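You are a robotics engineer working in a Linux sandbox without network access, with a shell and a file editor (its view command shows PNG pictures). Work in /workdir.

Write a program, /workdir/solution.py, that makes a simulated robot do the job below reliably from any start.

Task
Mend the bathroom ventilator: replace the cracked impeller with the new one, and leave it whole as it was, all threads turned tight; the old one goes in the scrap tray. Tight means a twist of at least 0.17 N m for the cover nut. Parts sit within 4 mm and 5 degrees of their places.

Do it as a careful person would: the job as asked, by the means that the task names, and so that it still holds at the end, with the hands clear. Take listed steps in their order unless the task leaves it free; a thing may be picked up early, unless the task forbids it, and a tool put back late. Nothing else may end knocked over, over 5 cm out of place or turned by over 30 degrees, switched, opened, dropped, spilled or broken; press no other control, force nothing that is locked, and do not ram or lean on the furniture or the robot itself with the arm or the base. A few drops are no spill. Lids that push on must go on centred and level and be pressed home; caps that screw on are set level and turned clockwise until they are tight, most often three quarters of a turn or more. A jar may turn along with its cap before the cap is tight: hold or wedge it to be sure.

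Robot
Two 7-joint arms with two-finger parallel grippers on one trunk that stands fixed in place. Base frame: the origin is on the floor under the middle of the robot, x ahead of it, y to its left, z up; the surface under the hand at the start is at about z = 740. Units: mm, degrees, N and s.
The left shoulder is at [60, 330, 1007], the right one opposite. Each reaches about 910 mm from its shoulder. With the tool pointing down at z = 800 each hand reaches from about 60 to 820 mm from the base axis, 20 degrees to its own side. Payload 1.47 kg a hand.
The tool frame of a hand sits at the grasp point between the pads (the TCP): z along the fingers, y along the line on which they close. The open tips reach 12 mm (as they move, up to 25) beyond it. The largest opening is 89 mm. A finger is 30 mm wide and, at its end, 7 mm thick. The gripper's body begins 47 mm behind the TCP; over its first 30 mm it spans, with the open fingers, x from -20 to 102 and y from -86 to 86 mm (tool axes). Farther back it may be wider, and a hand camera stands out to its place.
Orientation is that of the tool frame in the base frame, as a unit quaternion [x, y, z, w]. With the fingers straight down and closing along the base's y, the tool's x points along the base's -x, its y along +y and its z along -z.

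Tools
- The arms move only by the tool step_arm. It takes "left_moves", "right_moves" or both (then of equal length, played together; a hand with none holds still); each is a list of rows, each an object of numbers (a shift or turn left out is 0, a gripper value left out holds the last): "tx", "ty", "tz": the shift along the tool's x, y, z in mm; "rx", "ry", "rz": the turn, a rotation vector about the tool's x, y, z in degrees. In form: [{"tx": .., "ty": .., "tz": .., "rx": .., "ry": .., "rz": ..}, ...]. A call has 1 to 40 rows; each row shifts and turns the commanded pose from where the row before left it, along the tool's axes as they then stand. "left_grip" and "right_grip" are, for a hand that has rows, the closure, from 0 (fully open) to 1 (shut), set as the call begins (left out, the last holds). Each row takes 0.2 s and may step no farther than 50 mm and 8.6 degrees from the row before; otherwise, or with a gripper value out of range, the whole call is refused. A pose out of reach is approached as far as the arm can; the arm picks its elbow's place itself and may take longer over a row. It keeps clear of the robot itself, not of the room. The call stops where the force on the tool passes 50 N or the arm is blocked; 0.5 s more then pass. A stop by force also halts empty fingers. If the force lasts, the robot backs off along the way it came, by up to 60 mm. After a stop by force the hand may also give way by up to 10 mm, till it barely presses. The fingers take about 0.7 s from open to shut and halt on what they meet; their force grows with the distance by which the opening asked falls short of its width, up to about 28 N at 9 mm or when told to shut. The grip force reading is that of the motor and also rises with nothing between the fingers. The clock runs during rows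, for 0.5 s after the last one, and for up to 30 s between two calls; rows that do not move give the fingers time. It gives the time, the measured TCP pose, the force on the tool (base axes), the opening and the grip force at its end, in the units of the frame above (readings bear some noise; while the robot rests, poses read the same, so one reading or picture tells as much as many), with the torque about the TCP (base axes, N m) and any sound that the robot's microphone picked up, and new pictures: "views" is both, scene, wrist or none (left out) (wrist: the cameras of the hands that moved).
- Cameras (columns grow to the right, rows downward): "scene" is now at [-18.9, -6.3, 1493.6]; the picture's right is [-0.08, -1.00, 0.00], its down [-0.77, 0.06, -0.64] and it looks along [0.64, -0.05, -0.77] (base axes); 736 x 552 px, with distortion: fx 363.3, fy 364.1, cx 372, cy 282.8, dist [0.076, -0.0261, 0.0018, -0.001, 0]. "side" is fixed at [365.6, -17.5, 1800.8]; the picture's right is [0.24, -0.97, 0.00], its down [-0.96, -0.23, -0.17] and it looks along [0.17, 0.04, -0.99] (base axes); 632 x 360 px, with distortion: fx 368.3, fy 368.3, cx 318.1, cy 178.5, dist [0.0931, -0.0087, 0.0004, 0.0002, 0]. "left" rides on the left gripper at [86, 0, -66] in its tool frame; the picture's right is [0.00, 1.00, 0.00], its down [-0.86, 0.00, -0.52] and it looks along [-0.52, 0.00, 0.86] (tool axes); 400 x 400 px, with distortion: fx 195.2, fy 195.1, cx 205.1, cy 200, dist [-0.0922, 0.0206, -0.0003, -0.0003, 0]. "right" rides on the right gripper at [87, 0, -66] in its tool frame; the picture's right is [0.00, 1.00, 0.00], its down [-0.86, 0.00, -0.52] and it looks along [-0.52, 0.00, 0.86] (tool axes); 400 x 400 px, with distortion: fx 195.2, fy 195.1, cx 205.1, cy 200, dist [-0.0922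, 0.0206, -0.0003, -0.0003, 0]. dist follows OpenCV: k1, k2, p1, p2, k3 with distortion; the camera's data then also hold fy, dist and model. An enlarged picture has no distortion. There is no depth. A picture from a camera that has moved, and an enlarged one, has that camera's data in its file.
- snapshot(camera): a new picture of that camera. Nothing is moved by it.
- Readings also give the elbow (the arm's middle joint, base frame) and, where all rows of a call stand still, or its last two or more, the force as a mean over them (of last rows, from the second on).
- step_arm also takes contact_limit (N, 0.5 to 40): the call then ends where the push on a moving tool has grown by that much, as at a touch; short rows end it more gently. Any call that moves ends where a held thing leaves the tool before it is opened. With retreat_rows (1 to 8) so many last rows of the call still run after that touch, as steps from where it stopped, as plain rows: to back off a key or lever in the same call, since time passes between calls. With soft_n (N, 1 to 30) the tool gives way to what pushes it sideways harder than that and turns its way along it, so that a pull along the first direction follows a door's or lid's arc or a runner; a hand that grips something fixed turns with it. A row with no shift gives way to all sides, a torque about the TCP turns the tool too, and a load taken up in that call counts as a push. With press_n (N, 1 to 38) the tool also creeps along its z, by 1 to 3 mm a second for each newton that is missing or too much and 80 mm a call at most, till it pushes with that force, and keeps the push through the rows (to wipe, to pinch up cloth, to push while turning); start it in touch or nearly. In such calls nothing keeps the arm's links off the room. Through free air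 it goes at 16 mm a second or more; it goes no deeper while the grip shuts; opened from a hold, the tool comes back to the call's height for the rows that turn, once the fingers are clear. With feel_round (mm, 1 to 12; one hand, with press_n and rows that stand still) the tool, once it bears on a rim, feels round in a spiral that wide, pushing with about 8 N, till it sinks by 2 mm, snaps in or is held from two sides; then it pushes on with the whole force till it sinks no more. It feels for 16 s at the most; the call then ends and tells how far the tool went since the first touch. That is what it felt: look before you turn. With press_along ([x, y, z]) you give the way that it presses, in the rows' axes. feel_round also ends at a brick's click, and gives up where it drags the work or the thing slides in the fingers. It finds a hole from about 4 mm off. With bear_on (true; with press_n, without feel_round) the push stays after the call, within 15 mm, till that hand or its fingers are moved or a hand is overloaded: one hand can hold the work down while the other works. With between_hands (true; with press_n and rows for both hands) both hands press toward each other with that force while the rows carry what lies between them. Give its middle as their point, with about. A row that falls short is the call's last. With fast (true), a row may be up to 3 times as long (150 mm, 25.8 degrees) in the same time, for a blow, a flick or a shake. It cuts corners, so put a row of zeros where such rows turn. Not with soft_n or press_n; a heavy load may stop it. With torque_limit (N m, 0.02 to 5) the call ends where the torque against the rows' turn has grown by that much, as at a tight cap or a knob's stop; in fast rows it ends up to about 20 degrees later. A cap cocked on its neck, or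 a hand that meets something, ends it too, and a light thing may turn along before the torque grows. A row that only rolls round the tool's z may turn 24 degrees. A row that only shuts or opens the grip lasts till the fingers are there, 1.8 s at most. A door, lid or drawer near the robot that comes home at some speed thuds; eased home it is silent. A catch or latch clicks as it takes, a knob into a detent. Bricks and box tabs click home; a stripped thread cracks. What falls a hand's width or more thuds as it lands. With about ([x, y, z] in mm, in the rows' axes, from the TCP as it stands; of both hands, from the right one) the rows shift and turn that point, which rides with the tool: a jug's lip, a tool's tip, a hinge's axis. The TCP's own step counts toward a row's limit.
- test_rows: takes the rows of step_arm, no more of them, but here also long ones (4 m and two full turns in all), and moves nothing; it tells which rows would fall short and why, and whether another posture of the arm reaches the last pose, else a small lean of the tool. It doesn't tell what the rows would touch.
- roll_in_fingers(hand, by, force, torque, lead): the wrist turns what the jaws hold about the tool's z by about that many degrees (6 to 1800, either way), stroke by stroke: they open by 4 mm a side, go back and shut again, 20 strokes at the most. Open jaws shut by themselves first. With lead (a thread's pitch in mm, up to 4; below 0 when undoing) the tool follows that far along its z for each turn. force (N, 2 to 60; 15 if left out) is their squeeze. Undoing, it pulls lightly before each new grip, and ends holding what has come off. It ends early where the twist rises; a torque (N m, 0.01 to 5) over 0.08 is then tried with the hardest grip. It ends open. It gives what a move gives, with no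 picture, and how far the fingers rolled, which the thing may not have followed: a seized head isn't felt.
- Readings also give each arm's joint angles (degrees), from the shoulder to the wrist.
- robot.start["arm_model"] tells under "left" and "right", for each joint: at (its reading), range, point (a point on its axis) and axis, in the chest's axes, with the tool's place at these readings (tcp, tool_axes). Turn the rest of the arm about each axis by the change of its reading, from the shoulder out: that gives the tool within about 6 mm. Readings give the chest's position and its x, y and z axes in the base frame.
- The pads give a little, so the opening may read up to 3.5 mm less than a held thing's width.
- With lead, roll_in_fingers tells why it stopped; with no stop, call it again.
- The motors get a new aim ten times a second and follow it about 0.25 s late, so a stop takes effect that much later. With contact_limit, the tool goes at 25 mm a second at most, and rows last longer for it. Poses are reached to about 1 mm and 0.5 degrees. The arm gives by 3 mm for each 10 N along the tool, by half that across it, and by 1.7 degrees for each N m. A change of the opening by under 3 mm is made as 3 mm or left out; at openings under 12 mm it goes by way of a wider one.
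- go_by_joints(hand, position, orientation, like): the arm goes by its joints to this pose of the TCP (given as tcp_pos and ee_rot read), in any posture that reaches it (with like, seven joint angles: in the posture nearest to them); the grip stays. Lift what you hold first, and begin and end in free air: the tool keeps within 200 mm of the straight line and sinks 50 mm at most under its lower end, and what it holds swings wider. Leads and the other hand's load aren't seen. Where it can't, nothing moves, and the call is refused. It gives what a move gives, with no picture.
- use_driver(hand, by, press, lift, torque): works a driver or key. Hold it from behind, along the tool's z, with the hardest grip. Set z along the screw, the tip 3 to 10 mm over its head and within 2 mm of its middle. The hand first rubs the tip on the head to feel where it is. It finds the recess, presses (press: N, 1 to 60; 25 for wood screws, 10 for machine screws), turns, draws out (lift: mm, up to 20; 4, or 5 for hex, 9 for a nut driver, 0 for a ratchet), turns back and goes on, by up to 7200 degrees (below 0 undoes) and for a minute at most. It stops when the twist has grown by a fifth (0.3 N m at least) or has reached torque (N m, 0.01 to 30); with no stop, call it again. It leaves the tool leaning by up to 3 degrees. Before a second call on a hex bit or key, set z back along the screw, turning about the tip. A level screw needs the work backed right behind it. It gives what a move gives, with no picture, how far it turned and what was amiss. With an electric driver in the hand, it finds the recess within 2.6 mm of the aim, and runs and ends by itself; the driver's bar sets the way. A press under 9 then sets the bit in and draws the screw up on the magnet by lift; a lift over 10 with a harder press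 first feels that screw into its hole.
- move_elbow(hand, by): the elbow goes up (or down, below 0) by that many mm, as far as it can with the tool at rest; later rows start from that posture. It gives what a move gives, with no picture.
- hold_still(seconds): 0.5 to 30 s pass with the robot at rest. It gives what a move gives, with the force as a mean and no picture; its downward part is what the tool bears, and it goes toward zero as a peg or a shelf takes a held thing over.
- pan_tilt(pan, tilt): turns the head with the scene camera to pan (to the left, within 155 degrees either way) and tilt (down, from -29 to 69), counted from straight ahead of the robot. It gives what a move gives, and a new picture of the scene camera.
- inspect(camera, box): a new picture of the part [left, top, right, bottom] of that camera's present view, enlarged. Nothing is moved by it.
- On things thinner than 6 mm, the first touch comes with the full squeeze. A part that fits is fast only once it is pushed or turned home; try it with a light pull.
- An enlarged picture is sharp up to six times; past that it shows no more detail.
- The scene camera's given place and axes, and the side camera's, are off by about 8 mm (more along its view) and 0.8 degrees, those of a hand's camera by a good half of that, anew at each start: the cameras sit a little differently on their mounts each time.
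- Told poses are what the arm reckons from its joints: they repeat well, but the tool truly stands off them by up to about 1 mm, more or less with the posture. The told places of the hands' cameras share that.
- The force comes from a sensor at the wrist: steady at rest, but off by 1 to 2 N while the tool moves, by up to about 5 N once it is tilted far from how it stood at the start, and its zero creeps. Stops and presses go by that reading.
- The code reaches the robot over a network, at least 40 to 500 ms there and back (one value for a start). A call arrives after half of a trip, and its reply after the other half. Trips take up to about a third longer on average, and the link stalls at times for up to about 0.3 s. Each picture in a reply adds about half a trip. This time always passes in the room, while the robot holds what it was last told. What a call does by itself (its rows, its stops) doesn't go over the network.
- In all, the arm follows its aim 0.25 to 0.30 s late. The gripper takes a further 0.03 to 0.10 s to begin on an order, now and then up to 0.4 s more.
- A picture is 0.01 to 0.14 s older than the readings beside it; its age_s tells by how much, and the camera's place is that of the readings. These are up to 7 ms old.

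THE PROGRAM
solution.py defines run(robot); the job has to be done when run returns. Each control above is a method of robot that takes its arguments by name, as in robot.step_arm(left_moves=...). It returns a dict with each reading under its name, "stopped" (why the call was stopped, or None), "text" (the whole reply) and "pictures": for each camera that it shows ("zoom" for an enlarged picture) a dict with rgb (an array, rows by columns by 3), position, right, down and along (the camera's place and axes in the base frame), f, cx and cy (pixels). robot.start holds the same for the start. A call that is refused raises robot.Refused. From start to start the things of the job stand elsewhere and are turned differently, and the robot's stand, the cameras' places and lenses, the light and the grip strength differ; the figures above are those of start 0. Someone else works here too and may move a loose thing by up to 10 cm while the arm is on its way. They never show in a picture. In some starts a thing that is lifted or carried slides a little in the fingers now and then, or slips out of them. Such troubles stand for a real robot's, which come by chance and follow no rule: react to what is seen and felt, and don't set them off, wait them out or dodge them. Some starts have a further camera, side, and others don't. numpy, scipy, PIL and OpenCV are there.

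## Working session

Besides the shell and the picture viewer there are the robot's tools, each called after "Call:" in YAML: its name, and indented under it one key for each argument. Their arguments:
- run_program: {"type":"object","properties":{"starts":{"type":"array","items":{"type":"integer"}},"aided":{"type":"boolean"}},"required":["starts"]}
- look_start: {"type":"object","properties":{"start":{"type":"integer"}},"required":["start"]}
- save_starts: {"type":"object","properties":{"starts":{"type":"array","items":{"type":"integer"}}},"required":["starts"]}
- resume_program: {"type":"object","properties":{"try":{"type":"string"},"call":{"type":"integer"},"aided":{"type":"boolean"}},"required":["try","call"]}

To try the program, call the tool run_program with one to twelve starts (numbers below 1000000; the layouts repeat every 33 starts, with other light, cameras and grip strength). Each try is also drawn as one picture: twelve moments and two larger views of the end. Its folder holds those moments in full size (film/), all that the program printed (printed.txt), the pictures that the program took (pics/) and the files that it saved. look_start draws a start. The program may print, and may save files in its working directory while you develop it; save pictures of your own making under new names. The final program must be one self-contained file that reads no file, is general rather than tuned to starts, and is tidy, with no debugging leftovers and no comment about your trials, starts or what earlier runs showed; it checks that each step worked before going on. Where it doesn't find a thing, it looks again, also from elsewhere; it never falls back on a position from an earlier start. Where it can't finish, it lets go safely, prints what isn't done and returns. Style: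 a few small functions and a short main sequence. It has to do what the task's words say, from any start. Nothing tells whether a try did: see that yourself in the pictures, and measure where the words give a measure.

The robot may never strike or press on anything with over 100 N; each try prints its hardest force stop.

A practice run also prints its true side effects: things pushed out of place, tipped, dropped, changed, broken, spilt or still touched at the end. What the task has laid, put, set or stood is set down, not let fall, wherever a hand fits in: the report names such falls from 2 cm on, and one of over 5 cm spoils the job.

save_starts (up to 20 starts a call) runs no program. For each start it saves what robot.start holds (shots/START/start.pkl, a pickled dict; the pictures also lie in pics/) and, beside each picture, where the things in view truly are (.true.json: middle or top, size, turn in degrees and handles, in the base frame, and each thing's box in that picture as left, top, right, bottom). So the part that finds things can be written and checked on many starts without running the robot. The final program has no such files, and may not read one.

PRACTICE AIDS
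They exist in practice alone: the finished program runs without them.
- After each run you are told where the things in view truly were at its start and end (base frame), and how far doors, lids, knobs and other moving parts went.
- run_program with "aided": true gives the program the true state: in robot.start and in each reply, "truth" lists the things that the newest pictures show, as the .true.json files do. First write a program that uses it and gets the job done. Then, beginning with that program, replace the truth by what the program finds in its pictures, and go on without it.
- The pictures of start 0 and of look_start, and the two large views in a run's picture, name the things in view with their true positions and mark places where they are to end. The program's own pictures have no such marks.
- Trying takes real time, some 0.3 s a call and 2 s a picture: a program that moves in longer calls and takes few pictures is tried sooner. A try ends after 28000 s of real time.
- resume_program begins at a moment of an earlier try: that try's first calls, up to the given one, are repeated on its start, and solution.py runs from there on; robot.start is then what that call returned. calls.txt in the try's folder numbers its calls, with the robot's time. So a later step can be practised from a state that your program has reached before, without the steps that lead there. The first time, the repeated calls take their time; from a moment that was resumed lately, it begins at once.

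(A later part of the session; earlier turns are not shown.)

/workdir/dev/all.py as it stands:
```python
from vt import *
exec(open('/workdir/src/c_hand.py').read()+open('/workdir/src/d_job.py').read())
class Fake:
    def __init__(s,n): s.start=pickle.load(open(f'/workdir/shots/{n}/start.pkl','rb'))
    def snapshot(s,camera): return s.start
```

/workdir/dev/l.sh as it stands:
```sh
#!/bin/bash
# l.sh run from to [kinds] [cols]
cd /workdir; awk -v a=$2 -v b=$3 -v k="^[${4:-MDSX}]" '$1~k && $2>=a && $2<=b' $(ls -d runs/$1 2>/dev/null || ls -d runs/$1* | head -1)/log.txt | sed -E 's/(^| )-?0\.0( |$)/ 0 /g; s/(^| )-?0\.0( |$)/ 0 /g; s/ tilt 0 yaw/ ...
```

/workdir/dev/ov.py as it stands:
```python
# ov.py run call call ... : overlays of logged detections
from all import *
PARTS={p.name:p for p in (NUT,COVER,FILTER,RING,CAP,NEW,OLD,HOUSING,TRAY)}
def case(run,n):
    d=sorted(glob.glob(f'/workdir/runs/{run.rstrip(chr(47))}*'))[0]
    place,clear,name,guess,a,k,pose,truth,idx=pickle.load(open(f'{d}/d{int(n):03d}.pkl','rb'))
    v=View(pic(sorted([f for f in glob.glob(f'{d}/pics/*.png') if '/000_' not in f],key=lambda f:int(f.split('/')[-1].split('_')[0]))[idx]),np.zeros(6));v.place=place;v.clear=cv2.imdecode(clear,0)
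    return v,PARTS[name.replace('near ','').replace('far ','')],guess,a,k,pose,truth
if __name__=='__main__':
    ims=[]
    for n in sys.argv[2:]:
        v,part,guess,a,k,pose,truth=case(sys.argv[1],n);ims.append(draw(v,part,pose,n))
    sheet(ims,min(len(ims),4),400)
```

Call:
run_program:
  starts: [16,9]
  aided: true

```text
start 16: the program ran to its end; ended at 717 s after 393 calls; force stops 0; side effects: none; picture: runs/021_start16/film.png
truly, at the start (base frame, mm): new impeller middle [551.0, 139.0, 762.0], turned 6.0 degrees; inlet ring middle [695.0, 140.0, 814.0], turned -90.0 degrees; dust filter middle [695.0, 140.0, 829.0], turned -90.0 degrees; louvred cover middle [695.0, 140.0, 836.0], turned -90.0 degrees; cover nut middle [636.0, 199.0, 855.0], turned -90.0 degrees; cover nut middle [754.0, 81.0, 855.0], turned -90.0 degrees; scrap top [605.0, -200.0, 753.0], turned -90.0 degrees; letter box door of flat 6 middle [292.0, -446.0, 1132.0], turned to 0.0 degrees (shut 0.0, open 88.0); letter flap of flat 8 middle [292.0, -446.0, 1040.0], turned to -0.0 degrees (shut 0.0, open 80.0); letter box door of flat 8 middle [292.0, -446.0, 1007.0], turned to 0.0 degrees (shut 0.0, open 88.0); letter flap of flat 6 middle [292.0, -446.0, 1165.0], turned to -0.0 degrees (shut 0.0, open 80.0); letter box lock of flat 5 middle [462.0, -460.0, 1115.0], turned to 0.0 degrees (shut 0.0, open 90.0); letter box lock of flat 7 middle [462.0, -460.0, 990.0], turned to 0.0 degrees (shut 0.0, open 90.0); letter box door of flat 5 middle [562.0, -446.0, 1132.0], turned to 0.0 degrees (shut 0.0, open 88.0); letter flap of flat 7 middle [562.0, -446.0, 1040.0], turned to -0.0 degrees (shut 0.0, open 80.0); letter box door of flat 7 middle [562.0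, -446.0, 1007.0], turned to 0.0 degrees (shut 0.0, open 88.0)
truly, at the end (base frame, mm): new impeller middle [650.0, 155.0, 784.0], turned -132.0 degrees; inlet ring middle [649.0, 155.0, 814.0], turned -89.0 degrees; dust filter middle [647.0, 155.0, 829.0], turned -90.0 degrees; louvred cover middle [650.0, 154.0, 836.0], turned -89.0 degrees; cover nut middle [589.0, 213.0, 861.0], turned 47.0 degrees; cover nut middle [451.0, 181.0, 748.0], turned -59.0 degrees; cracked impeller middle [607.0, -202.0, 766.0], turned 179.0 degrees; scrap top [605.0, -200.0, 753.0], turned -90.0 degrees; letter box door of flat 8 middle [292.0, -446.0, 1007.0], turned to 0.0 degrees (shut 0.0, open 88.0); letter flap of flat 8 middle [292.0, -446.0, 1040.0], turned to -0.0 degrees (shut 0.0, open 80.0); letter box door of flat 6 middle [292.0, -446.0, 1132.0], turned to 0.0 degrees (shut 0.0, open 88.0); letter flap of flat 6 middle [292.0, -446.0, 1165.0], turned to -0.0 degrees (shut 0.0, open 80.0); letter box lock of flat 7 middle [462.0, -460.0, 990.0], turned to 0.0 degrees (shut 0.0, open 90.0); letter box lock of flat 8 middle [192.0, -460.0, 990.0], turned to 0.0 degrees (shut 0.0, open 90.0); letter box lock of flat 5 middle [462.0, -460.0, 1115.0], turned to 0.0 degrees (shut 0.0, open 90.0); letter box lock of flat 6 middle [192.0, -460.0, 1115.0], turned to 0.0 degrees (shut 0.0, open 90.0)
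truly, parts that move: letter box door of flat 6 turns from 0 (shut) to 88 (open) degrees: 0 at the start, 0 to 0 on the way, 0 at the end; letter flap of flat 8 turns from 0 (shut) to 80 (open) degrees: -0 at the start, -0 to -0 on the way, -0 at the end; letter box door of flat 8 turns from 0 (shut) to 88 (open) degrees: 0 at the start, 0 to 0 on the way, 0 at the end; letter flap of flat 6 turns from 0 (shut) to 80 (open) degrees: -0 at the start, -0 to -0 on the way, -0 at the end; letter box lock of flat 5 turns from 0 (shut) to 90 (open) degrees: 0 at the start, 0 to 0 on the way, 0 at the end; letter box lock of flat 7 turns from 0 (shut) to 90 (open) degrees: 0 at the start, 0 to 0 on the way, 0 at the end; letter box door of flat 5 turns from 0 (shut) to 88 (open) degrees: 0 at the start, 0 to 0 on the way, 0 at the end; letter flap of flat 7 turns from 0 (shut) to 80 (open) degrees: -0 at the start, -0 to -0 on the way, -0 at the end
take off far cover nut: the far cover nut slipped out of the fingers
put on far cover nut: the fingers met something at the far cover nut
put on far cover nut: the fingers met something at the far cover nut
put on far cover nut: the fingers missed the far cover nut
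put on far cover nut: the fingers missed the far cover nut
Not done: put on far cover nut, tighten near cover nut, tighten far cover nut, push back

start 9: the program ran to its end; ended at 1108 s after 539 calls; force stops 0; side effects: none; picture: runs/021_start9/film.png
truly, at the start (base frame, mm): new impeller middle [471.0, 81.0, 762.0], turned -64.0 degrees; inlet ring middle [645.0, 40.0, 814.0], turned -90.0 degrees; dust filter middle [645.0, 40.0, 829.0], turned -90.0 degrees; louvred cover middle [645.0, 40.0, 836.0], turned -90.0 degrees; cover nut middle [586.0, 99.0, 855.0], turned -90.0 degrees; cover nut middle [704.0, -19.0, 855.0], turned -90.0 degrees; scrap top [555.0, -300.0, 753.0], turned -90.0 degrees; scrap tray middle [555.0, -300.0, 762.0], turned -90.0 degrees; letter box lock of flat 7 middle [412.0, -560.0, 990.0], turned to 0.0 degrees (shut 0.0, open 90.0); letter box door of flat 7 middle [512.0, -546.0, 1007.0], turned to 0.0 degrees (shut 0.0, open 88.0); letter flap of flat 7 middle [512.0, -546.0, 1040.0], turned to -0.0 degrees (shut 0.0, open 80.0); letter box lock of flat 5 middle [412.0, -560.0, 1115.0], turned to 0.0 degrees (shut 0.0, open 90.0); letter box door of flat 5 middle [512.0, -546.0, 1132.0], turned to 0.0 degrees (shut 0.0, open 88.0); letter box door of flat 8 middle [242.0, -546.0, 1007.0], turned to 0.0 degrees (shut 0.0, open 88.0); letter flap of flat 8 middle [242.0, -546.0, 1040.0], turned to -0.0 degrees (shut 0.0, open 80.0); letter flap of flat 5 middle [512.0, -546.0, 1165.0], turned to -0.0 degrees (shut 0.0, open 80.0)
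truly, at the end (base frame, mm): new impeller middle [646.0, 39.0, 784.0], turned 159.0 degrees; inlet ring middle [645.0, 40.0, 814.0], turned -89.0 degrees; dust filter middle [646.0, 40.0, 829.0], turned -90.0 degrees; louvred cover middle [646.0, 39.0, 836.0], turned -90.0 degrees; cover nut middle [586.0, 99.0, 855.0], turned -21.0 degrees; cover nut middle [704.0, -19.0, 855.0], turned -8.0 degrees; cracked impeller middle [557.0, -304.0, 766.0], turned 173.0 degrees; scrap top [555.0, -300.0, 753.0], turned -90.0 degrees; letter box door of flat 8 middle [242.0, -546.0, 1007.0], turned to 0.0 degrees (shut 0.0, open 88.0); letter flap of flat 8 middle [242.0, -546.0, 1040.0], turned to -0.0 degrees (shut 0.0, open 80.0); letter box lock of flat 7 middle [412.0, -560.0, 990.0], turned to 0.0 degrees (shut 0.0, open 90.0); letter box door of flat 6 middle [242.0, -546.0, 1132.0], turned to 0.0 degrees (shut 0.0, open 88.0); letter box lock of flat 5 middle [412.0, -560.0, 1115.0], turned to 0.0 degrees (shut 0.0, open 90.0); letter flap of flat 6 middle [242.0, -546.0, 1165.0], turned to -0.0 degrees (shut 0.0, open 80.0); letter box door of flat 7 middle [512.0, -546.0, 1007.0], turned to 0.0 degrees (shut 0.0, open 88.0); letter flap of flat 7 middle [512.0, -546.0, 1040.0], turned to -0.0 degrees (shut 0.0, open 80.0)
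truly, parts that move: letter box lock of flat 7 turns from 0 (shut) to 90 (open) degrees: 0 at the start, 0 to 0 on the way, 0 at the end; letter box door of flat 7 turns from 0 (shut) to 88 (open) degrees: 0 at the start, 0 to 0 on the way, 0 at the end; letter flap of flat 7 turns from 0 (shut) to 80 (open) degrees: -0 at the start, -0 to -0 on the way, -0 at the end; letter box lock of flat 5 turns from 0 (shut) to 90 (open) degrees: 0 at the start, 0 to 0 on the way, 0 at the end; letter box door of flat 5 turns from 0 (shut) to 88 (open) degrees: 0 at the start, 0 to 0 on the way, 0 at the end; letter box door of flat 8 turns from 0 (shut) to 88 (open) degrees: 0 at the start, 0 to 0 on the way, 0 at the end; letter flap of flat 8 turns from 0 (shut) to 80 (open) degrees: -0 at the start, -0 to -0 on the way, -0 at the end; letter flap of flat 5 turns from 0 (shut) to 80 (open) degrees: -0 at the start, -0 to -0 on the way, -0 at the end
push back: the ventilator does not slide to its place
push back: the ventilator does not slide to its place
```

```bash
cd /workdir; grep -c -E "leant|blocked|out of reach" runs/021*/log.txt; dev/l.sh 021_start16 0 999 SX | tr '\n' ';'; echo; n=$(grep "^X" runs/021_start16/log.txt | head -1 | cut -d' ' -f2); dev/l.sh 021_start16 $((n-8)) $((n+18)) MDSX 260
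```

```text
runs/021_start16/log.txt:0
runs/021_start9/log.txt:0
S 0 survey [] real 0;S 16 draw_near [] real 47;S 48 take_off ['near cover nut'] real 122;S 86 take_off ['far cover nut'] real 265;X 125 the far cover nut slipped out of the fingers;S 148 take_off ['cover'] real 469;S 165 take_off ['dust filter'] real 498;S 184 take_off ['inlet ring'] real 530;S 201 take_off ['spinner cap'] real 559;S 227 scrap ['cracked impeller'] real 630;S 249 put_on ['new impeller'] real 669;S 265 put_on ['spinner cap'] real 700;S 282 press_home ['spinner cap'] real 732;S 289 put_on ['inlet ring'] real 743;S 308 put_on ['dust filter'] real 775;S 324 put_on ['cover'] real 803;S 340 put_on ['near cover nut'] real 833;S 358 put_on ['far cover nut'] real 869;X 363 the fingers met something at the far cover nut;X 374 the fingers met something at the far cover nut;X 381 the fingers missed the far cover nut;X 390 the fingers missed the far cover nut;S 390 stand_clear [] real 926;
117l strokes @ 707.8 97.3 852.7 -175.4 0.1 0 |e -0.4 0.6 -0.3 -0.6 |F -0.5 0 0 |T -0.01 |w 36.5 
118l strokes @ 708.1 96.6 853.5 -174.6 0 0 |e -0.2 -0.1 0.5 0.2 |F -0.8 1.1 0.9 |T -0.04 |w 25.0 
119l unscrew @ 708.2 97.0 853.9 135.7 0 -0.1 |e 0 0.3 0.9 0.5 |F 0 0.9 3.0 |T -0.01 |w 25.0 
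120l unscrew @ 708.4 96.7 859.0 135.6 0 -0.1 |e 0.2 0 0 0.4 |F -0.2 0.2 -0.1 |T -0.02 |w 25.0 
121l lift @ 708.2 96.9 884.2 135.6 0 -0.1 |e 0 0.2 0.2 0.4 |F -0.2 0.3 0.1 |T -0.02 |w 25.0 
122l lift @ 708.1 95.6 883.8 135.1 0 -0.1 |e -0.1 -1.1 -0.2 -0.1 |F -0.4 0.3 0 |T -0.02 |w 25.0 
123l travel @ 449.5 155.4 784.7 -89.9 0.2 -0.2 |e -0.3 -0.1 0.7 0.1 |F -0.3 0.3 0.4 |T -0.01 |w 23.7 
D 124 far cover nut 0.00 449.5 155.4 784.7 -89.9 0.2 -0.2 |d 0 0 0 0 0 0 |free  |true 452 131 756 tilt 127 yaw 21.0 err -2.5 24.4 36.7
125l check_hold @ 449.4 155.5 784.9 -89.8 0.2 -0.2 |e -0.3 0 0.9 0.2 |F -0.3 0.3 0.3 |T -0.02 |w 0 r1 held thing left the tool; the commanded p 
X 125 the far cover nut slipped out of the fingers
126l release @ 449.4 155.5 784.9 -89.8 0.2 -0.2 |e 0 0 0 0 |F -0.5 0.1 0.2 |T -0.02 |w 16.0 
127l release @ 449.6 156.0 824.2 -89.8 0.2 -0.2 |e 0.2 0.5 -0.7 0 |F -0.3 0.1 0.1 |T -0.02 |w 16.0 
128l travel @ 439.5 305.5 1090.5 -158.9 0.3 0.2 |e 0.1 -0.1 0.5 -0.2 |F -0.3 0.1 0.3 |T -0.02 |w 16.0 
130l travel @ 450.4 155.6 979.3 -174.0 0.1 -0.3 |e 1.0 0.1 -0.7 0.1 |F -0.4 0 0.2 |T -0.02 |w 16.0 
D 131 far cover nut 0.14 437.4 -81.5 847.0 -89.8 0 0 |d -12.0 -237.0 0 0 0 0 |free 12.5 -13.6 -17.9 0 -11.1 17.3 |true 453 109 748 tilt 180 yaw 7.0 err -15.6 -190.5 107.0
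D 131 far cover nut 0.91 459.0 107.9 731.1 -89.8 3.1 15.6 |d 9.6 -47.7 -17.9 0 3.1 15.6 |free -0.2 0 -0.1 0 -0.1 -0.7 |true 453 109 748 tilt 180 yaw 7.0 err 3.8 -0.7 -9.2
D 131 far cover nut 0.91 458.8 107.9 731.3 -89.8 3.1 15.3 |d 9.4 -47.6 -8.7 0 3.1 15.3 |free 0 0 -0.1 0 0 -0.1 |true 453 109 748 tilt 180 yaw 7.0 err 3.7 -0.7 -9.0
132l travel @ 459.6 108.3 798.9 -89.7 0 0.2 |e 0.6 0.4 -0.1 0.2 |F 0 0.3 0.1 |T -0.02 |w 40.6 
D 133 far cover nut 0.30 454.2 103.6 749.0 -89.8 0 0 |d -4.8 -4.2 0 0 0 0 |free 0.4 -0.7 -0.1 0 3.0 1.9 |true 453 109 748 tilt 180 yaw 7.0 err 1.2 -5.4 9.0
134l travel @ 559.3 119.7 1058.5 -173.0 0 0.3 |e -0.7 -0.3 1.0 -0.2 |F -0.4 0.1 0.4 |T -0.03 |w 40.6 
D 135 far cover nut 0.49 455.2 112.0 847.0 -89.8 0 0 |d -104.8 -8.0 0 0 0 0 |free -2.1 -3.2 -112.9 0 0.4 -0.1 |true 453 109 748 tilt 180 yaw 7.0 err 2.2 3.0 107.0
D 135 far cover nut 0.93 453.6 108.9 749.0 -89.8 0 0 |d -106.4 -11.1 0 0 0 0 |free -0.5 0 -14.3 0 0.1 0 |true 453 109 748 tilt 180 yaw 7.0 err 0.6 -0.1 9.0
D 135 far cover nut 0.93 453.4 108.9 740.0 -89.8 0 0 |d -106.6 -11.1 0 0 0 0 |free -0.2 -0.1 -4.4 0 0.3 -0.2 |true 453 109 748 tilt 180 yaw 7.0 err 0.4 -0.1 0
136l travel @ 455.0 109.8 798.1 -19.6 -0.2 0.3 |e 1.3 0.9 -0.9 0.3 |F 0.3 -0.4 0.5 |T -0.02 |w 40.6 
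D 137 far cover nut 0.43 460.1 107.1 746.0 -19.8 10.0 1.8 |d 6.5 -1.8 -3.0 0 10.0 1.8 |free -0.1 -0.1 -0.1 0 -0.1 -0.4 |true 453 109 748 tilt 180 yaw 7.0 err 5.7 -1.6 5.9
138l travel @ 459.9 107.2 777.0 -19.7 10.1 1.7 |e -0.2 0.1 1.0 0.2 |F -0.3 0 0.2 |T -0.02 |w 40.6 
139l lower @ 459.7 107.5 744.9 -19.7 10.0 1.9 |e -0.4 0.3 -1.1 0.1 |F -0.3 -0.1 0.2 |T -0.01 |w 40.6 
140l grasp @ 460.1 107.3 746.1 -20.2 10.1 1.8 |e 0 0.2 0.1 -0.3 |F -0.4 0.3 0.2 |T -0.02 |w 25.0 
141l lift @ 459.3 107.2 771.2 -20.2 10.1 1.8 |e -0.8 0.1 0.2 -0.3 |F -0.4 0 -0.2 |T -0.02 |w 25.0 
142l lift @ 460.1 107.2 883.6 -19.7 9.9 1.6 |e 0 0 -0.4 0.2 |F -0.2 0 -0.3 |T -0.02 |w 25.0 
143l travel @ 450.8 173.3 784.4 -90.0 0 0.2 |e 1.3 -0.3 0.4 0 |F -0.4 0.1 -0.3 |T -0.02 |w 25.0 
```

```bash
cd /workdir; dev/l.sh 021_start16 352 393 MDSX 200
```

```text
352l check_hold @ 590.3 213.4 891.8 -89.4 -0.4 -0.1 |e 0.2 -0.5 -0.2 0 |F 0.2 0.5 0 |T 0.00 |w 24.3 
353l feel_into @ 590.6 213.2 864.6 -89.4 0.2 0 |e 0.5 -0.7 21.6 0 |F 0.1 0.7 0.6 |T 0.00 |w 24.3 r15 force   
354l feel_into @ 590.1 214.8 863.9 -89.4 0.2 0 |e -0.6 0 20.9 0 |F 0 0.7 0.4 |T 0.00 |w 24.3 r8 force  w 
355l feel_into @ 588.7 214.3 852.5 -89.4 0.2 0 |e -0.1 0.6 9.5 0 |F 0.5 0.6 0.8 |T -0.01 |w 24.3 r13 force   
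356l release @ 588.6 214.2 852.4 -89.4 0.2 0 |e -0.1 -0.1 -0.1 0 |F 0.3 0.5 0.3 |T 0.00 |w 40.0 
357l release @ 588.5 214.3 901.9 -89.4 0.2 0 |e -0.2 0 -0.6 0 |F 0 0.5 0.2 |T 0.00 |w 40.0 
D 358 near cover nut 0.61 589.1 214.4 853.0 -89.3 0 0 |d -1.1 0.5 0 0 0 0 |free -0.2 -0.7 1.1 0 -0.4 -0.9 |true 589 213 861 yaw 47.0 err 0.1 1.4 0
S 358 put_on ['far cover nut'] real 869
359l travel @ 449.8 172.6 789.7 -89.8 -0.2 -0.1 |e 0.3 -0.5 -0.3 0.3 |F 0.2 0.6 0.2 |T 0.01 |w 40.3 
D 360 far cover nut 0.52 448.7 174.2 734.3 -90.1 -1.6 -1.4 |d -0.8 1.2 -5.7 0 -1.6 -1.4 |free 0 0 0 0 0 0 |true 449 172 748 tilt 180 yaw -63.0 err -0.1 2.0 -5.7
361l travel @ 449.2 174.5 765.3 -90.3 -1.7 -1.4 |e 0.5 0.3 1.0 -0.2 |F 0 0.6 0.1 |T 0.00 |w 40.3 
362l lower @ 448.6 174.8 739.0 -89.9 -1.7 -1.4 |e -0.1 0.6 4.7 0.3 |F -0.2 0.8 0.7 |T 0.00 |w 40.0 r10 force   
363l straddle @ 447.9 175.0 768.1 -89.9 -1.7 -1.4 |e -0.7 0.2 -0.9 0 |F -0.3 0.7 0.1 |T 0.00 |w 40.3 
X 363 the fingers met something at the far cover nut
364l travel @ 449.5 173.8 980.3 -172.1 -0.1 0.4 |e 0.8 -0.5 0.3 -0.3 |F 0.3 0.2 -0.1 |T 0.00 |w 40.0 
D 365 far cover nut 0.29 772.2 -37.1 847.0 -90.1 0 0 |d 323.5 -211.3 0 0 0 0 |free 5.9 8.3 0.4 0 0 -26.0 |true 589 213 861 yaw 47.0 err 183.2 -250.1 -6.0
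D 365 far cover nut 0.91 453.4 173.7 732.2 -90.1 -1.8 13.5 |d 4.7 -0.6 -16.8 0 -1.8 13.5 |free -0.1 0.1 0.2 0 -0.4 -0.1 |true 449 172 748 tilt 180 yaw -63.0 err 2.5 1.4 -8.0
D 365 far cover nut 0.91 453.2 173.8 733.0 -90.1 -2.2 13.5 |d 4.5 -0.5 -7.0 0 -2.2 13.5 |free 0 0 -0.1 0 -0.1 0 |true 449 172 748 tilt 180 yaw -63.0 err 2.3 1.5 -7.2
366l travel @ 453.6 174.6 799.3 -90.0 -0.2 0 |e 0.2 0.9 0.3 0.1 |F -0.1 0.3 0.1 |T 0.01 |w 40.3 
D 367 far cover nut 0.35 449.4 167.4 749.0 -90.1 0 0 |d -4.0 -6.3 0 0 0 0 |free 0.7 -1.1 0.3 0 3.5 3.1 |true 449 172 748 tilt 180 yaw -63.0 err 0.4 -4.6 9.0
368l travel @ 560.0 120.4 1058.2 -172.8 0 0 |e 0 0.4 0.7 0 |F 0.2 0.5 0.4 |T 0.00 |w 40.3 
D 369 far cover nut 0.42 455.7 159.5 847.0 -90.1 0 0 |d -104.3 39.5 0 0 0 0 |free -7.9 17.5 -123.5 0 -7.3 -0.8 |true 449 172 748 tilt 180 yaw -63.0 err 6.7 -12.5 107.0
D 369 far cover nut 0.90 449.5 171.4 749.0 -90.1 0 0 |d -110.5 51.4 0 0 0 0 |free -1.7 5.6 -25.4 0 -7.2 -0.9 |true 449 172 748 tilt 180 yaw -63.0 err 0.5 -0.6 9.0
D 369 far cover nut 0.90 448.9 172.5 740.0 -90.1 0 0 |d -111.1 52.5 0 0 0 0 |free -1.1 4.4 -16.0 0 -7.4 -0.9 |true 449 172 748 tilt 180 yaw -63.0 err -0.1 0.5 0
370l travel @ 448.6 172.7 788.7 -20.1 -0.1 0.1 |e -0.4 0.2 -1.3 0 |F -0.3 0.2 0 |T 0.01 |w 40.3 
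D 371 far cover nut 0.46 448.5 173.3 734.8 -20.1 -1.8 1.4 |d -0.4 0.8 -5.2 0 -1.8 1.4 |free 0 0 0 0 0.1 0 |true 449 172 748 tilt 180 yaw -63.0 err -0.3 1.1 -5.2
372l travel @ 447.9 173.2 764.6 -20.1 -1.7 1.3 |e -0.7 -0.2 -0.2 0 |F 0 0.3 0 |T 0.00 |w 40.0 
373l lower @ 449.2 172.8 738.9 -20.3 -1.7 1.3 |e 0.6 -0.6 4.1 -0.1 |F 0 0.9 1.2 |T 0.00 |w 40.3 r10 force   
374l straddle @ 449.0 173.5 768.5 -20.3 -1.6 1.3 |e -0.1 0.8 -0.4 0 |F -0.2 0.4 0.4 |T -0.01 |w 40.0 
X 374 the fingers met something at the far cover nut
375l travel @ 447.9 172.6 981.1 -172.0 0 0 |e -0.6 -0.7 1.1 0 |F 0.2 0.5 0.3 |T -0.01 |w 40.0 
D 376 far cover nut 0.16 420.4 172.0 847.0 -20.1 0 0 |d -28.1 -1.3 0 0 0 0 |free 33.2 0.8 -113.5 0 14.1 4.2 |true 449 172 748 tilt 180 yaw -63.0 err -28.6 0 107.0
D 376 far cover nut 0.93 453.6 172.9 733.6 -20.1 14.1 4.6 |d 5.0 -0.4 -15.4 0 14.1 4.6 |free 0 0 0 0 0.2 -0.1 |true 449 172 748 tilt 180 yaw -63.0 err 2.5 1.0 -6.7
D 376 far cover nut 0.93 453.4 172.9 733.9 -20.1 13.8 4.6 |d 4.9 -0.4 -6.1 0 13.8 4.6 |free 0.1 0 -0.1 0 0.3 -0.1 |true 449 172 748 tilt 180 yaw -63.0 err 2.4 1.0 -6.4
377l travel @ 453.8 173.1 797.1 -20.0 -0.2 0.2 |e 0.2 0.2 -1.9 0.1 |F 0 0.6 0 |T 0.00 |w 40.3 
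D 378 far cover nut 0.40 459.0 170.9 750.8 -20.1 9.2 4.8 |d 5.5 -2.0 1.8 0 9.2 4.8 |free 0.3 -0.3 0.8 0 -0.6 -0.9 |true 449 172 748 tilt 180 yaw -63.0 err 8.6 -1.3 10.7
379l travel @ 459.2 171.5 781.5 -20.0 9.2 4.7 |e 0.2 0.6 0.7 0.1 |F 0 0.4 0.4 |T -0.01 |w 40.3 
380l lower @ 459.3 170.4 750.9 -20.0 9.2 4.7 |e 0.3 -0.5 0.1 0.1 |F 0.1 0.6 0.5 |T -0.01 |w 40.0 
381l grasp @ 459.4 170.4 751.4 -20.0 9.2 4.7 |e 0.4 -0.5 0.6 0.1 |F 0.3 0.7 1.3 |T 0.00 |w 18.2 
X 381 the fingers missed the far cover nut
382l release @ 458.5 170.3 750.6 -20.1 9.7 4.7 |e -0.5 -0.6 -0.3 0 |F 0.1 0.5 0.4 |T -0.02 |w 34.6 
383l release @ 458.2 170.7 791.0 -20.1 9.7 4.7 |e -0.8 -0.2 0.1 0 |F -0.2 0.6 0.5 |T -0.01 |w 34.6 
384l travel @ 460.1 170.2 980.6 -171.9 0.2 -0.1 |e 1.1 -0.7 0.6 -0.1 |F -0.2 0.4 0.7 |T 0.00 |w 34.6 
D 385 far cover nut 0.18 425.5 172.1 847.0 -20.1 0 0 |d -33.5 1.2 0 0 0 0 |free 7.4 -0.2 -18.2 0 14.8 -3.2 
D 385 far cover nut 0.91 453.5 176.0 733.1 -20.1 9.8 6.7 |d -5.5 5.1 -15.9 0 9.8 6.7 |free 0 0 0 0 -0.1 0 
D 385 far cover nut 0.90 453.6 175.7 733.6 -20.1 10.7 5.9 |d -5.4 4.8 -6.4 0 10.7 5.9 |free 0 0 -0.2 0 -0.1 0 
386l travel @ 454.2 177.4 798.9 -19.9 0 -0.1 |e 0.7 1.4 -0.1 0.2 |F 0.1 0.6 0.3 |T 0.01 |w 40.3 
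D 387 far cover nut 0.41 459.4 174.0 750.4 -20.1 8.5 5.7 |d 5.9 -2.0 1.4 0 8.5 5.7 |free 0.5 -0.4 0.8 0 0.2 -0.8 
388l travel @ 459.2 173.0 781.0 -20.4 8.6 5.8 |e -0.2 -1.0 0.6 -0.3 |F -0.3 0.6 0.3 |T -0.01 |w 40.3 
389l lower @ 459.1 174.5 749.8 -19.9 8.5 5.8 |e -0.3 0.5 -0.6 0.3 |F -0.1 0.4 0.3 |T -0.01 |w 40.3 
390l grasp @ 459.8 173.8 751.0 -19.9 8.5 5.8 |e 0.4 -0.2 0.6 0.3 |F 0.5 -0.1 2.7 |T -0.02 |w 19.2 
X 390 the fingers missed the far cover nut
S 390 stand_clear [] real 926
391l release @ 459.6 174.0 749.6 -19.9 8.5 5.8 |e 0.2 0 -0.8 0.3 |F 0 0.8 0.1 |T -0.02 |w 35.2 
392l release @ 460.0 173.6 790.4 -19.9 8.5 5.5 |e 0.6 -0.3 0 0.2 |F 0.1 0.3 0.4 |T -0.01 |w 35.2 
393l travel @ 420.0 219.8 1050.0 -160.1 0.1 -0.2 |e 0 -0.2 0 -0.1 |F 0.1 0.5 0.2 |T 0.00 |w 35.2 
```

```bash
cd /workdir
n=$(grep "^S.*push_back" runs/021_start9/log.txt | cut -d' ' -f2); dev/l.sh 021_start9 $n $((n+50)) MDX 200 | grep -v -E "travel|lower"; dev/l.sh 021_start9 $((n+50)) 999 DX 100 | awk 'NR%2'; cd dev; python3 ov.py 021_start16 124 133 137 360
```

```text
D 429 far cover nut 0.60 667.4 0.6 847.0 -89.4 0 0 |d 0.9 -1.1 0 0 0 0 |free -0.2 0.8 1.9 0 1.5 0.1 |true 666 0 855 yaw -8.0 err 1.4 0.6 0
D 431 cover 0.90 608.0 59.4 809.0 -89.1 0 0 |d 0.2 -0.1 0 0 0 0 |free 0 0 -0.1 0 0.2 0.1 |true 607 58 836 yaw -89.0 err 1.0 1.4 0
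D 433 cover 0.89 608.0 59.1 809.0 -89.2 0 0 |d 0 -0.3 0 0 0 0 |free 0 -0.1 0 0 0.3 0 |true 607 58 836 yaw -89.0 err 1.0 1.1 0
D 435 cover 0.92 607.7 59.5 809.0 -89.1 0 0 |d -0.3 0.4 0 0.1 0 0 |free 0 -0.2 0.1 0 0.2 0 |true 607 58 836 yaw -89.0 err 0.7 1.5 0
438l grasp @ 608.0 59.4 810.2 -89.2 0 0.3 |e 0.2 -0.1 1.2 -0.1 |F -1.8 0.6 2.3 |T 0.00 |w 34.0 
439l slide @ 608.3 59.3 810.1 -89.2 -0.1 0.4 |e -37.7 18.8 1.1 0.4 |F -3.7 1.7 2.4 |T 0.01 |w 34.0 r3 force  w 
440l release @ 608.3 59.3 810.0 -89.2 0 0.3 |e 0 0 -0.1 0 |F 0 0 0.5 |T -0.01 |w 50.0 
441l release @ 609.1 59.6 848.9 -89.2 0 0.3 |e 0.8 0.3 -1.2 0 |F 0.1 0.3 -0.2 |T -0.01 |w 50.0 
D 443 cover 0.92 608.3 59.2 809.0 -89.2 0 0 |d 0.1 -0.1 0 0 0 0 |free 0.1 -0.1 -0.1 0 0.3 0.2 |true 608 58 836 yaw -89.0 err 0.3 1.2 0
D 445 cover 0.91 608.0 59.1 809.0 -89.1 0 0 |d -0.3 -0.1 0 0.1 0 0 |free 0 -0.1 0 0 0.2 0.1 |true 608 58 836 yaw -89.0 err 0 1.1 0
448l grasp @ 608.1 58.7 809.4 -89.1 0.3 0 |e 0.1 -0.3 0.4 0 |F 0.4 0.2 0.2 |T 0.09 |w 34.0 
449l slide @ 610.8 57.4 809.2 -89.2 0.2 -0.1 |e -35.1 16.9 0.2 0.4 |F 3.4 -1.9 0.4 |T -0.08 |w 34.0 r4 force  w 
450l release @ 610.8 57.4 809.4 -89.2 0.2 -0.1 |e 0 0 0.2 0 |F 0 0.1 0.4 |T 0.00 |w 50.0 
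451l release @ 608.5 58.4 847.7 -89.2 0.2 -0.1 |e -2.3 1.0 -1.5 0 |F 0.3 0.4 0.1 |T 0.01 |w 50.0 
D 453 cover 0.92 611.1 57.6 809.0 -89.2 0 0 |d 0.2 0.2 0 -0.1 0 0 |free 0.1 -0.1 0 0 0.4 0.2 |true 610 57 836 yaw -89.0 err 1.1 0.6 0
D 455 cover 0.92 610.7 57.8 809.0 -89.3 0 0 |d -0.3 0.2 0 0 0 0 |free 0 -0.2 0.2 0 0.2 0 |true 610 57 836 yaw -89.0 err 0.7 0.8 0
458l grasp @ 610.7 57.8 809.1 -89.0 -0.1 0.1 |e 0 0 0.1 0.2 |F 1.4 -2.6 0.6 |T 0.13 |w 34.0 
459l slide @ 614.2 57.0 809.0 -89.4 -0.2 -0.1 |e -31.7 16.4 0 0.2 |F 2.2 -2.4 0.7 |T -0.05 |w 34.0 r4 force  w 
460l release @ 613.8 57.3 809.1 -89.4 -0.2 -0.1 |e -0.4 0.3 0.1 0 |F 0.2 0.1 0.4 |T 0.00 |w 50.0 
461l release @ 611.8 57.7 848.4 -89.4 -0.3 -0.2 |e -2.4 0.7 -0.6 0 |F 0.2 0.1 -0.1 |T 0.00 |w 50.0 
D 463 cover 0.91 614.2 57.1 809.0 -89.6 0 0 |d 0 0.2 0 -0.3 0 0 |free 0.1 -0.1 0.1 0 0.4 0.3 |true 613 56 836 yaw -90.0 err 1.2 1.1 0
D 465 cover 0.92 613.6 57.3 809.0 -89.6 0 0 |d -0.6 0.1 0 0 0 0 |free 0 -0.2 0.1 0 0.2 0.1 |true 613 56 836 yaw -90.0 err 0.6 1.3 0
468l grasp @ 613.8 57.0 809.3 -89.4 0 -0.2 |e 0.2 -0.3 0.3 0.3 |F 0 0.1 2.1 |T -0.06 |w 34.0 
469l slide @ 617.8 55.4 809.3 -89.4 -0.1 -0.1 |e -28.1 14.9 0.3 0.2 |F 4.7 -2.9 0.3 |T -0.02 |w 34.0 r4 force  w 
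470l release @ 617.7 55.3 809.3 -89.4 0 -0.2 |e -0.1 -0.1 0 0 |F 0.1 0.2 0 |T 0.00 |w 50.0 
471l release @ 616.4 56.4 849.1 -89.4 0 0 |e -1.4 1.0 -0.2 0 |F 0 -0.2 1.0 |T -0.01 |w 50.0 
X 471 the ventilator does not slide to its place
D 473 cover 0.88 618.1 55.6 809.0 -89.7 0 0 |d 0.3 0.2 0 -0.3 0 0 |free 0 -0.1 0.1 0 0.2 0.1 |true 617 54 836 yaw -90.0 err 1.1 1.6 0
D 475 cover 0.89 618.0 55.5 809.0 -89.7 0 0 |d -0.1 0 0 0 0 0 |free 0 -0.1 0.1 0 0.3 0.1 |true 617 54 836 yaw -90.0 err 1.0 1.5 0
D 477 cover 0.91 618.0 55.6 809.0 -89.6 0 0 |d 0 0.1 0 0 0 0 |free 0 -0.1 0.1 0 0.2 0.1 |true 617 54 836 yaw -90.0 err 1.0 1.6 0
D 485 cover 0.93 620.1 54.9 809.0 -89.7 0 0 |d 0.4 0.7 0 -0.2 0 0 |free 0.1 -0.1 0.3 0 0.3 0.2 |true
D 495 cover 0.92 623.9 53.1 809.0 -89.9 0 0 |d 0.5 -0.5 0 -0.1 0 0 |free 0 -0.1 0 0 0.4 0.1 |true 62
D 505 cover 0.91 626.5 51.6 809.0 -89.8 0 0 |d 0.7 -0.1 0 0.2 0 0 |free 0.1 -0.1 0.2 0 0.3 0.2 |true
X 513 the ventilator does not slide to its place
D 517 cover 0.89 631.2 48.8 809.0 -89.9 0 0 |d 0.1 -0.1 0 0 0 0 |free 0.1 0 0.3 0 0.2 0 |true 630 48
D 527 cover 0.91 631.3 48.8 809.0 -89.8 0 0 |d 0.5 -0.4 0 -0.2 0 0 |free 0.1 -0.1 0.1 0 0.4 0.2 |tru
D 538 cover 0.91 646.6 40.1 809.0 -89.4 0 0 |d 0.2 -0.6 0 0.2 0 0 |free 0 -0.1 0.1 0 0.4 0.1 |true 6
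```

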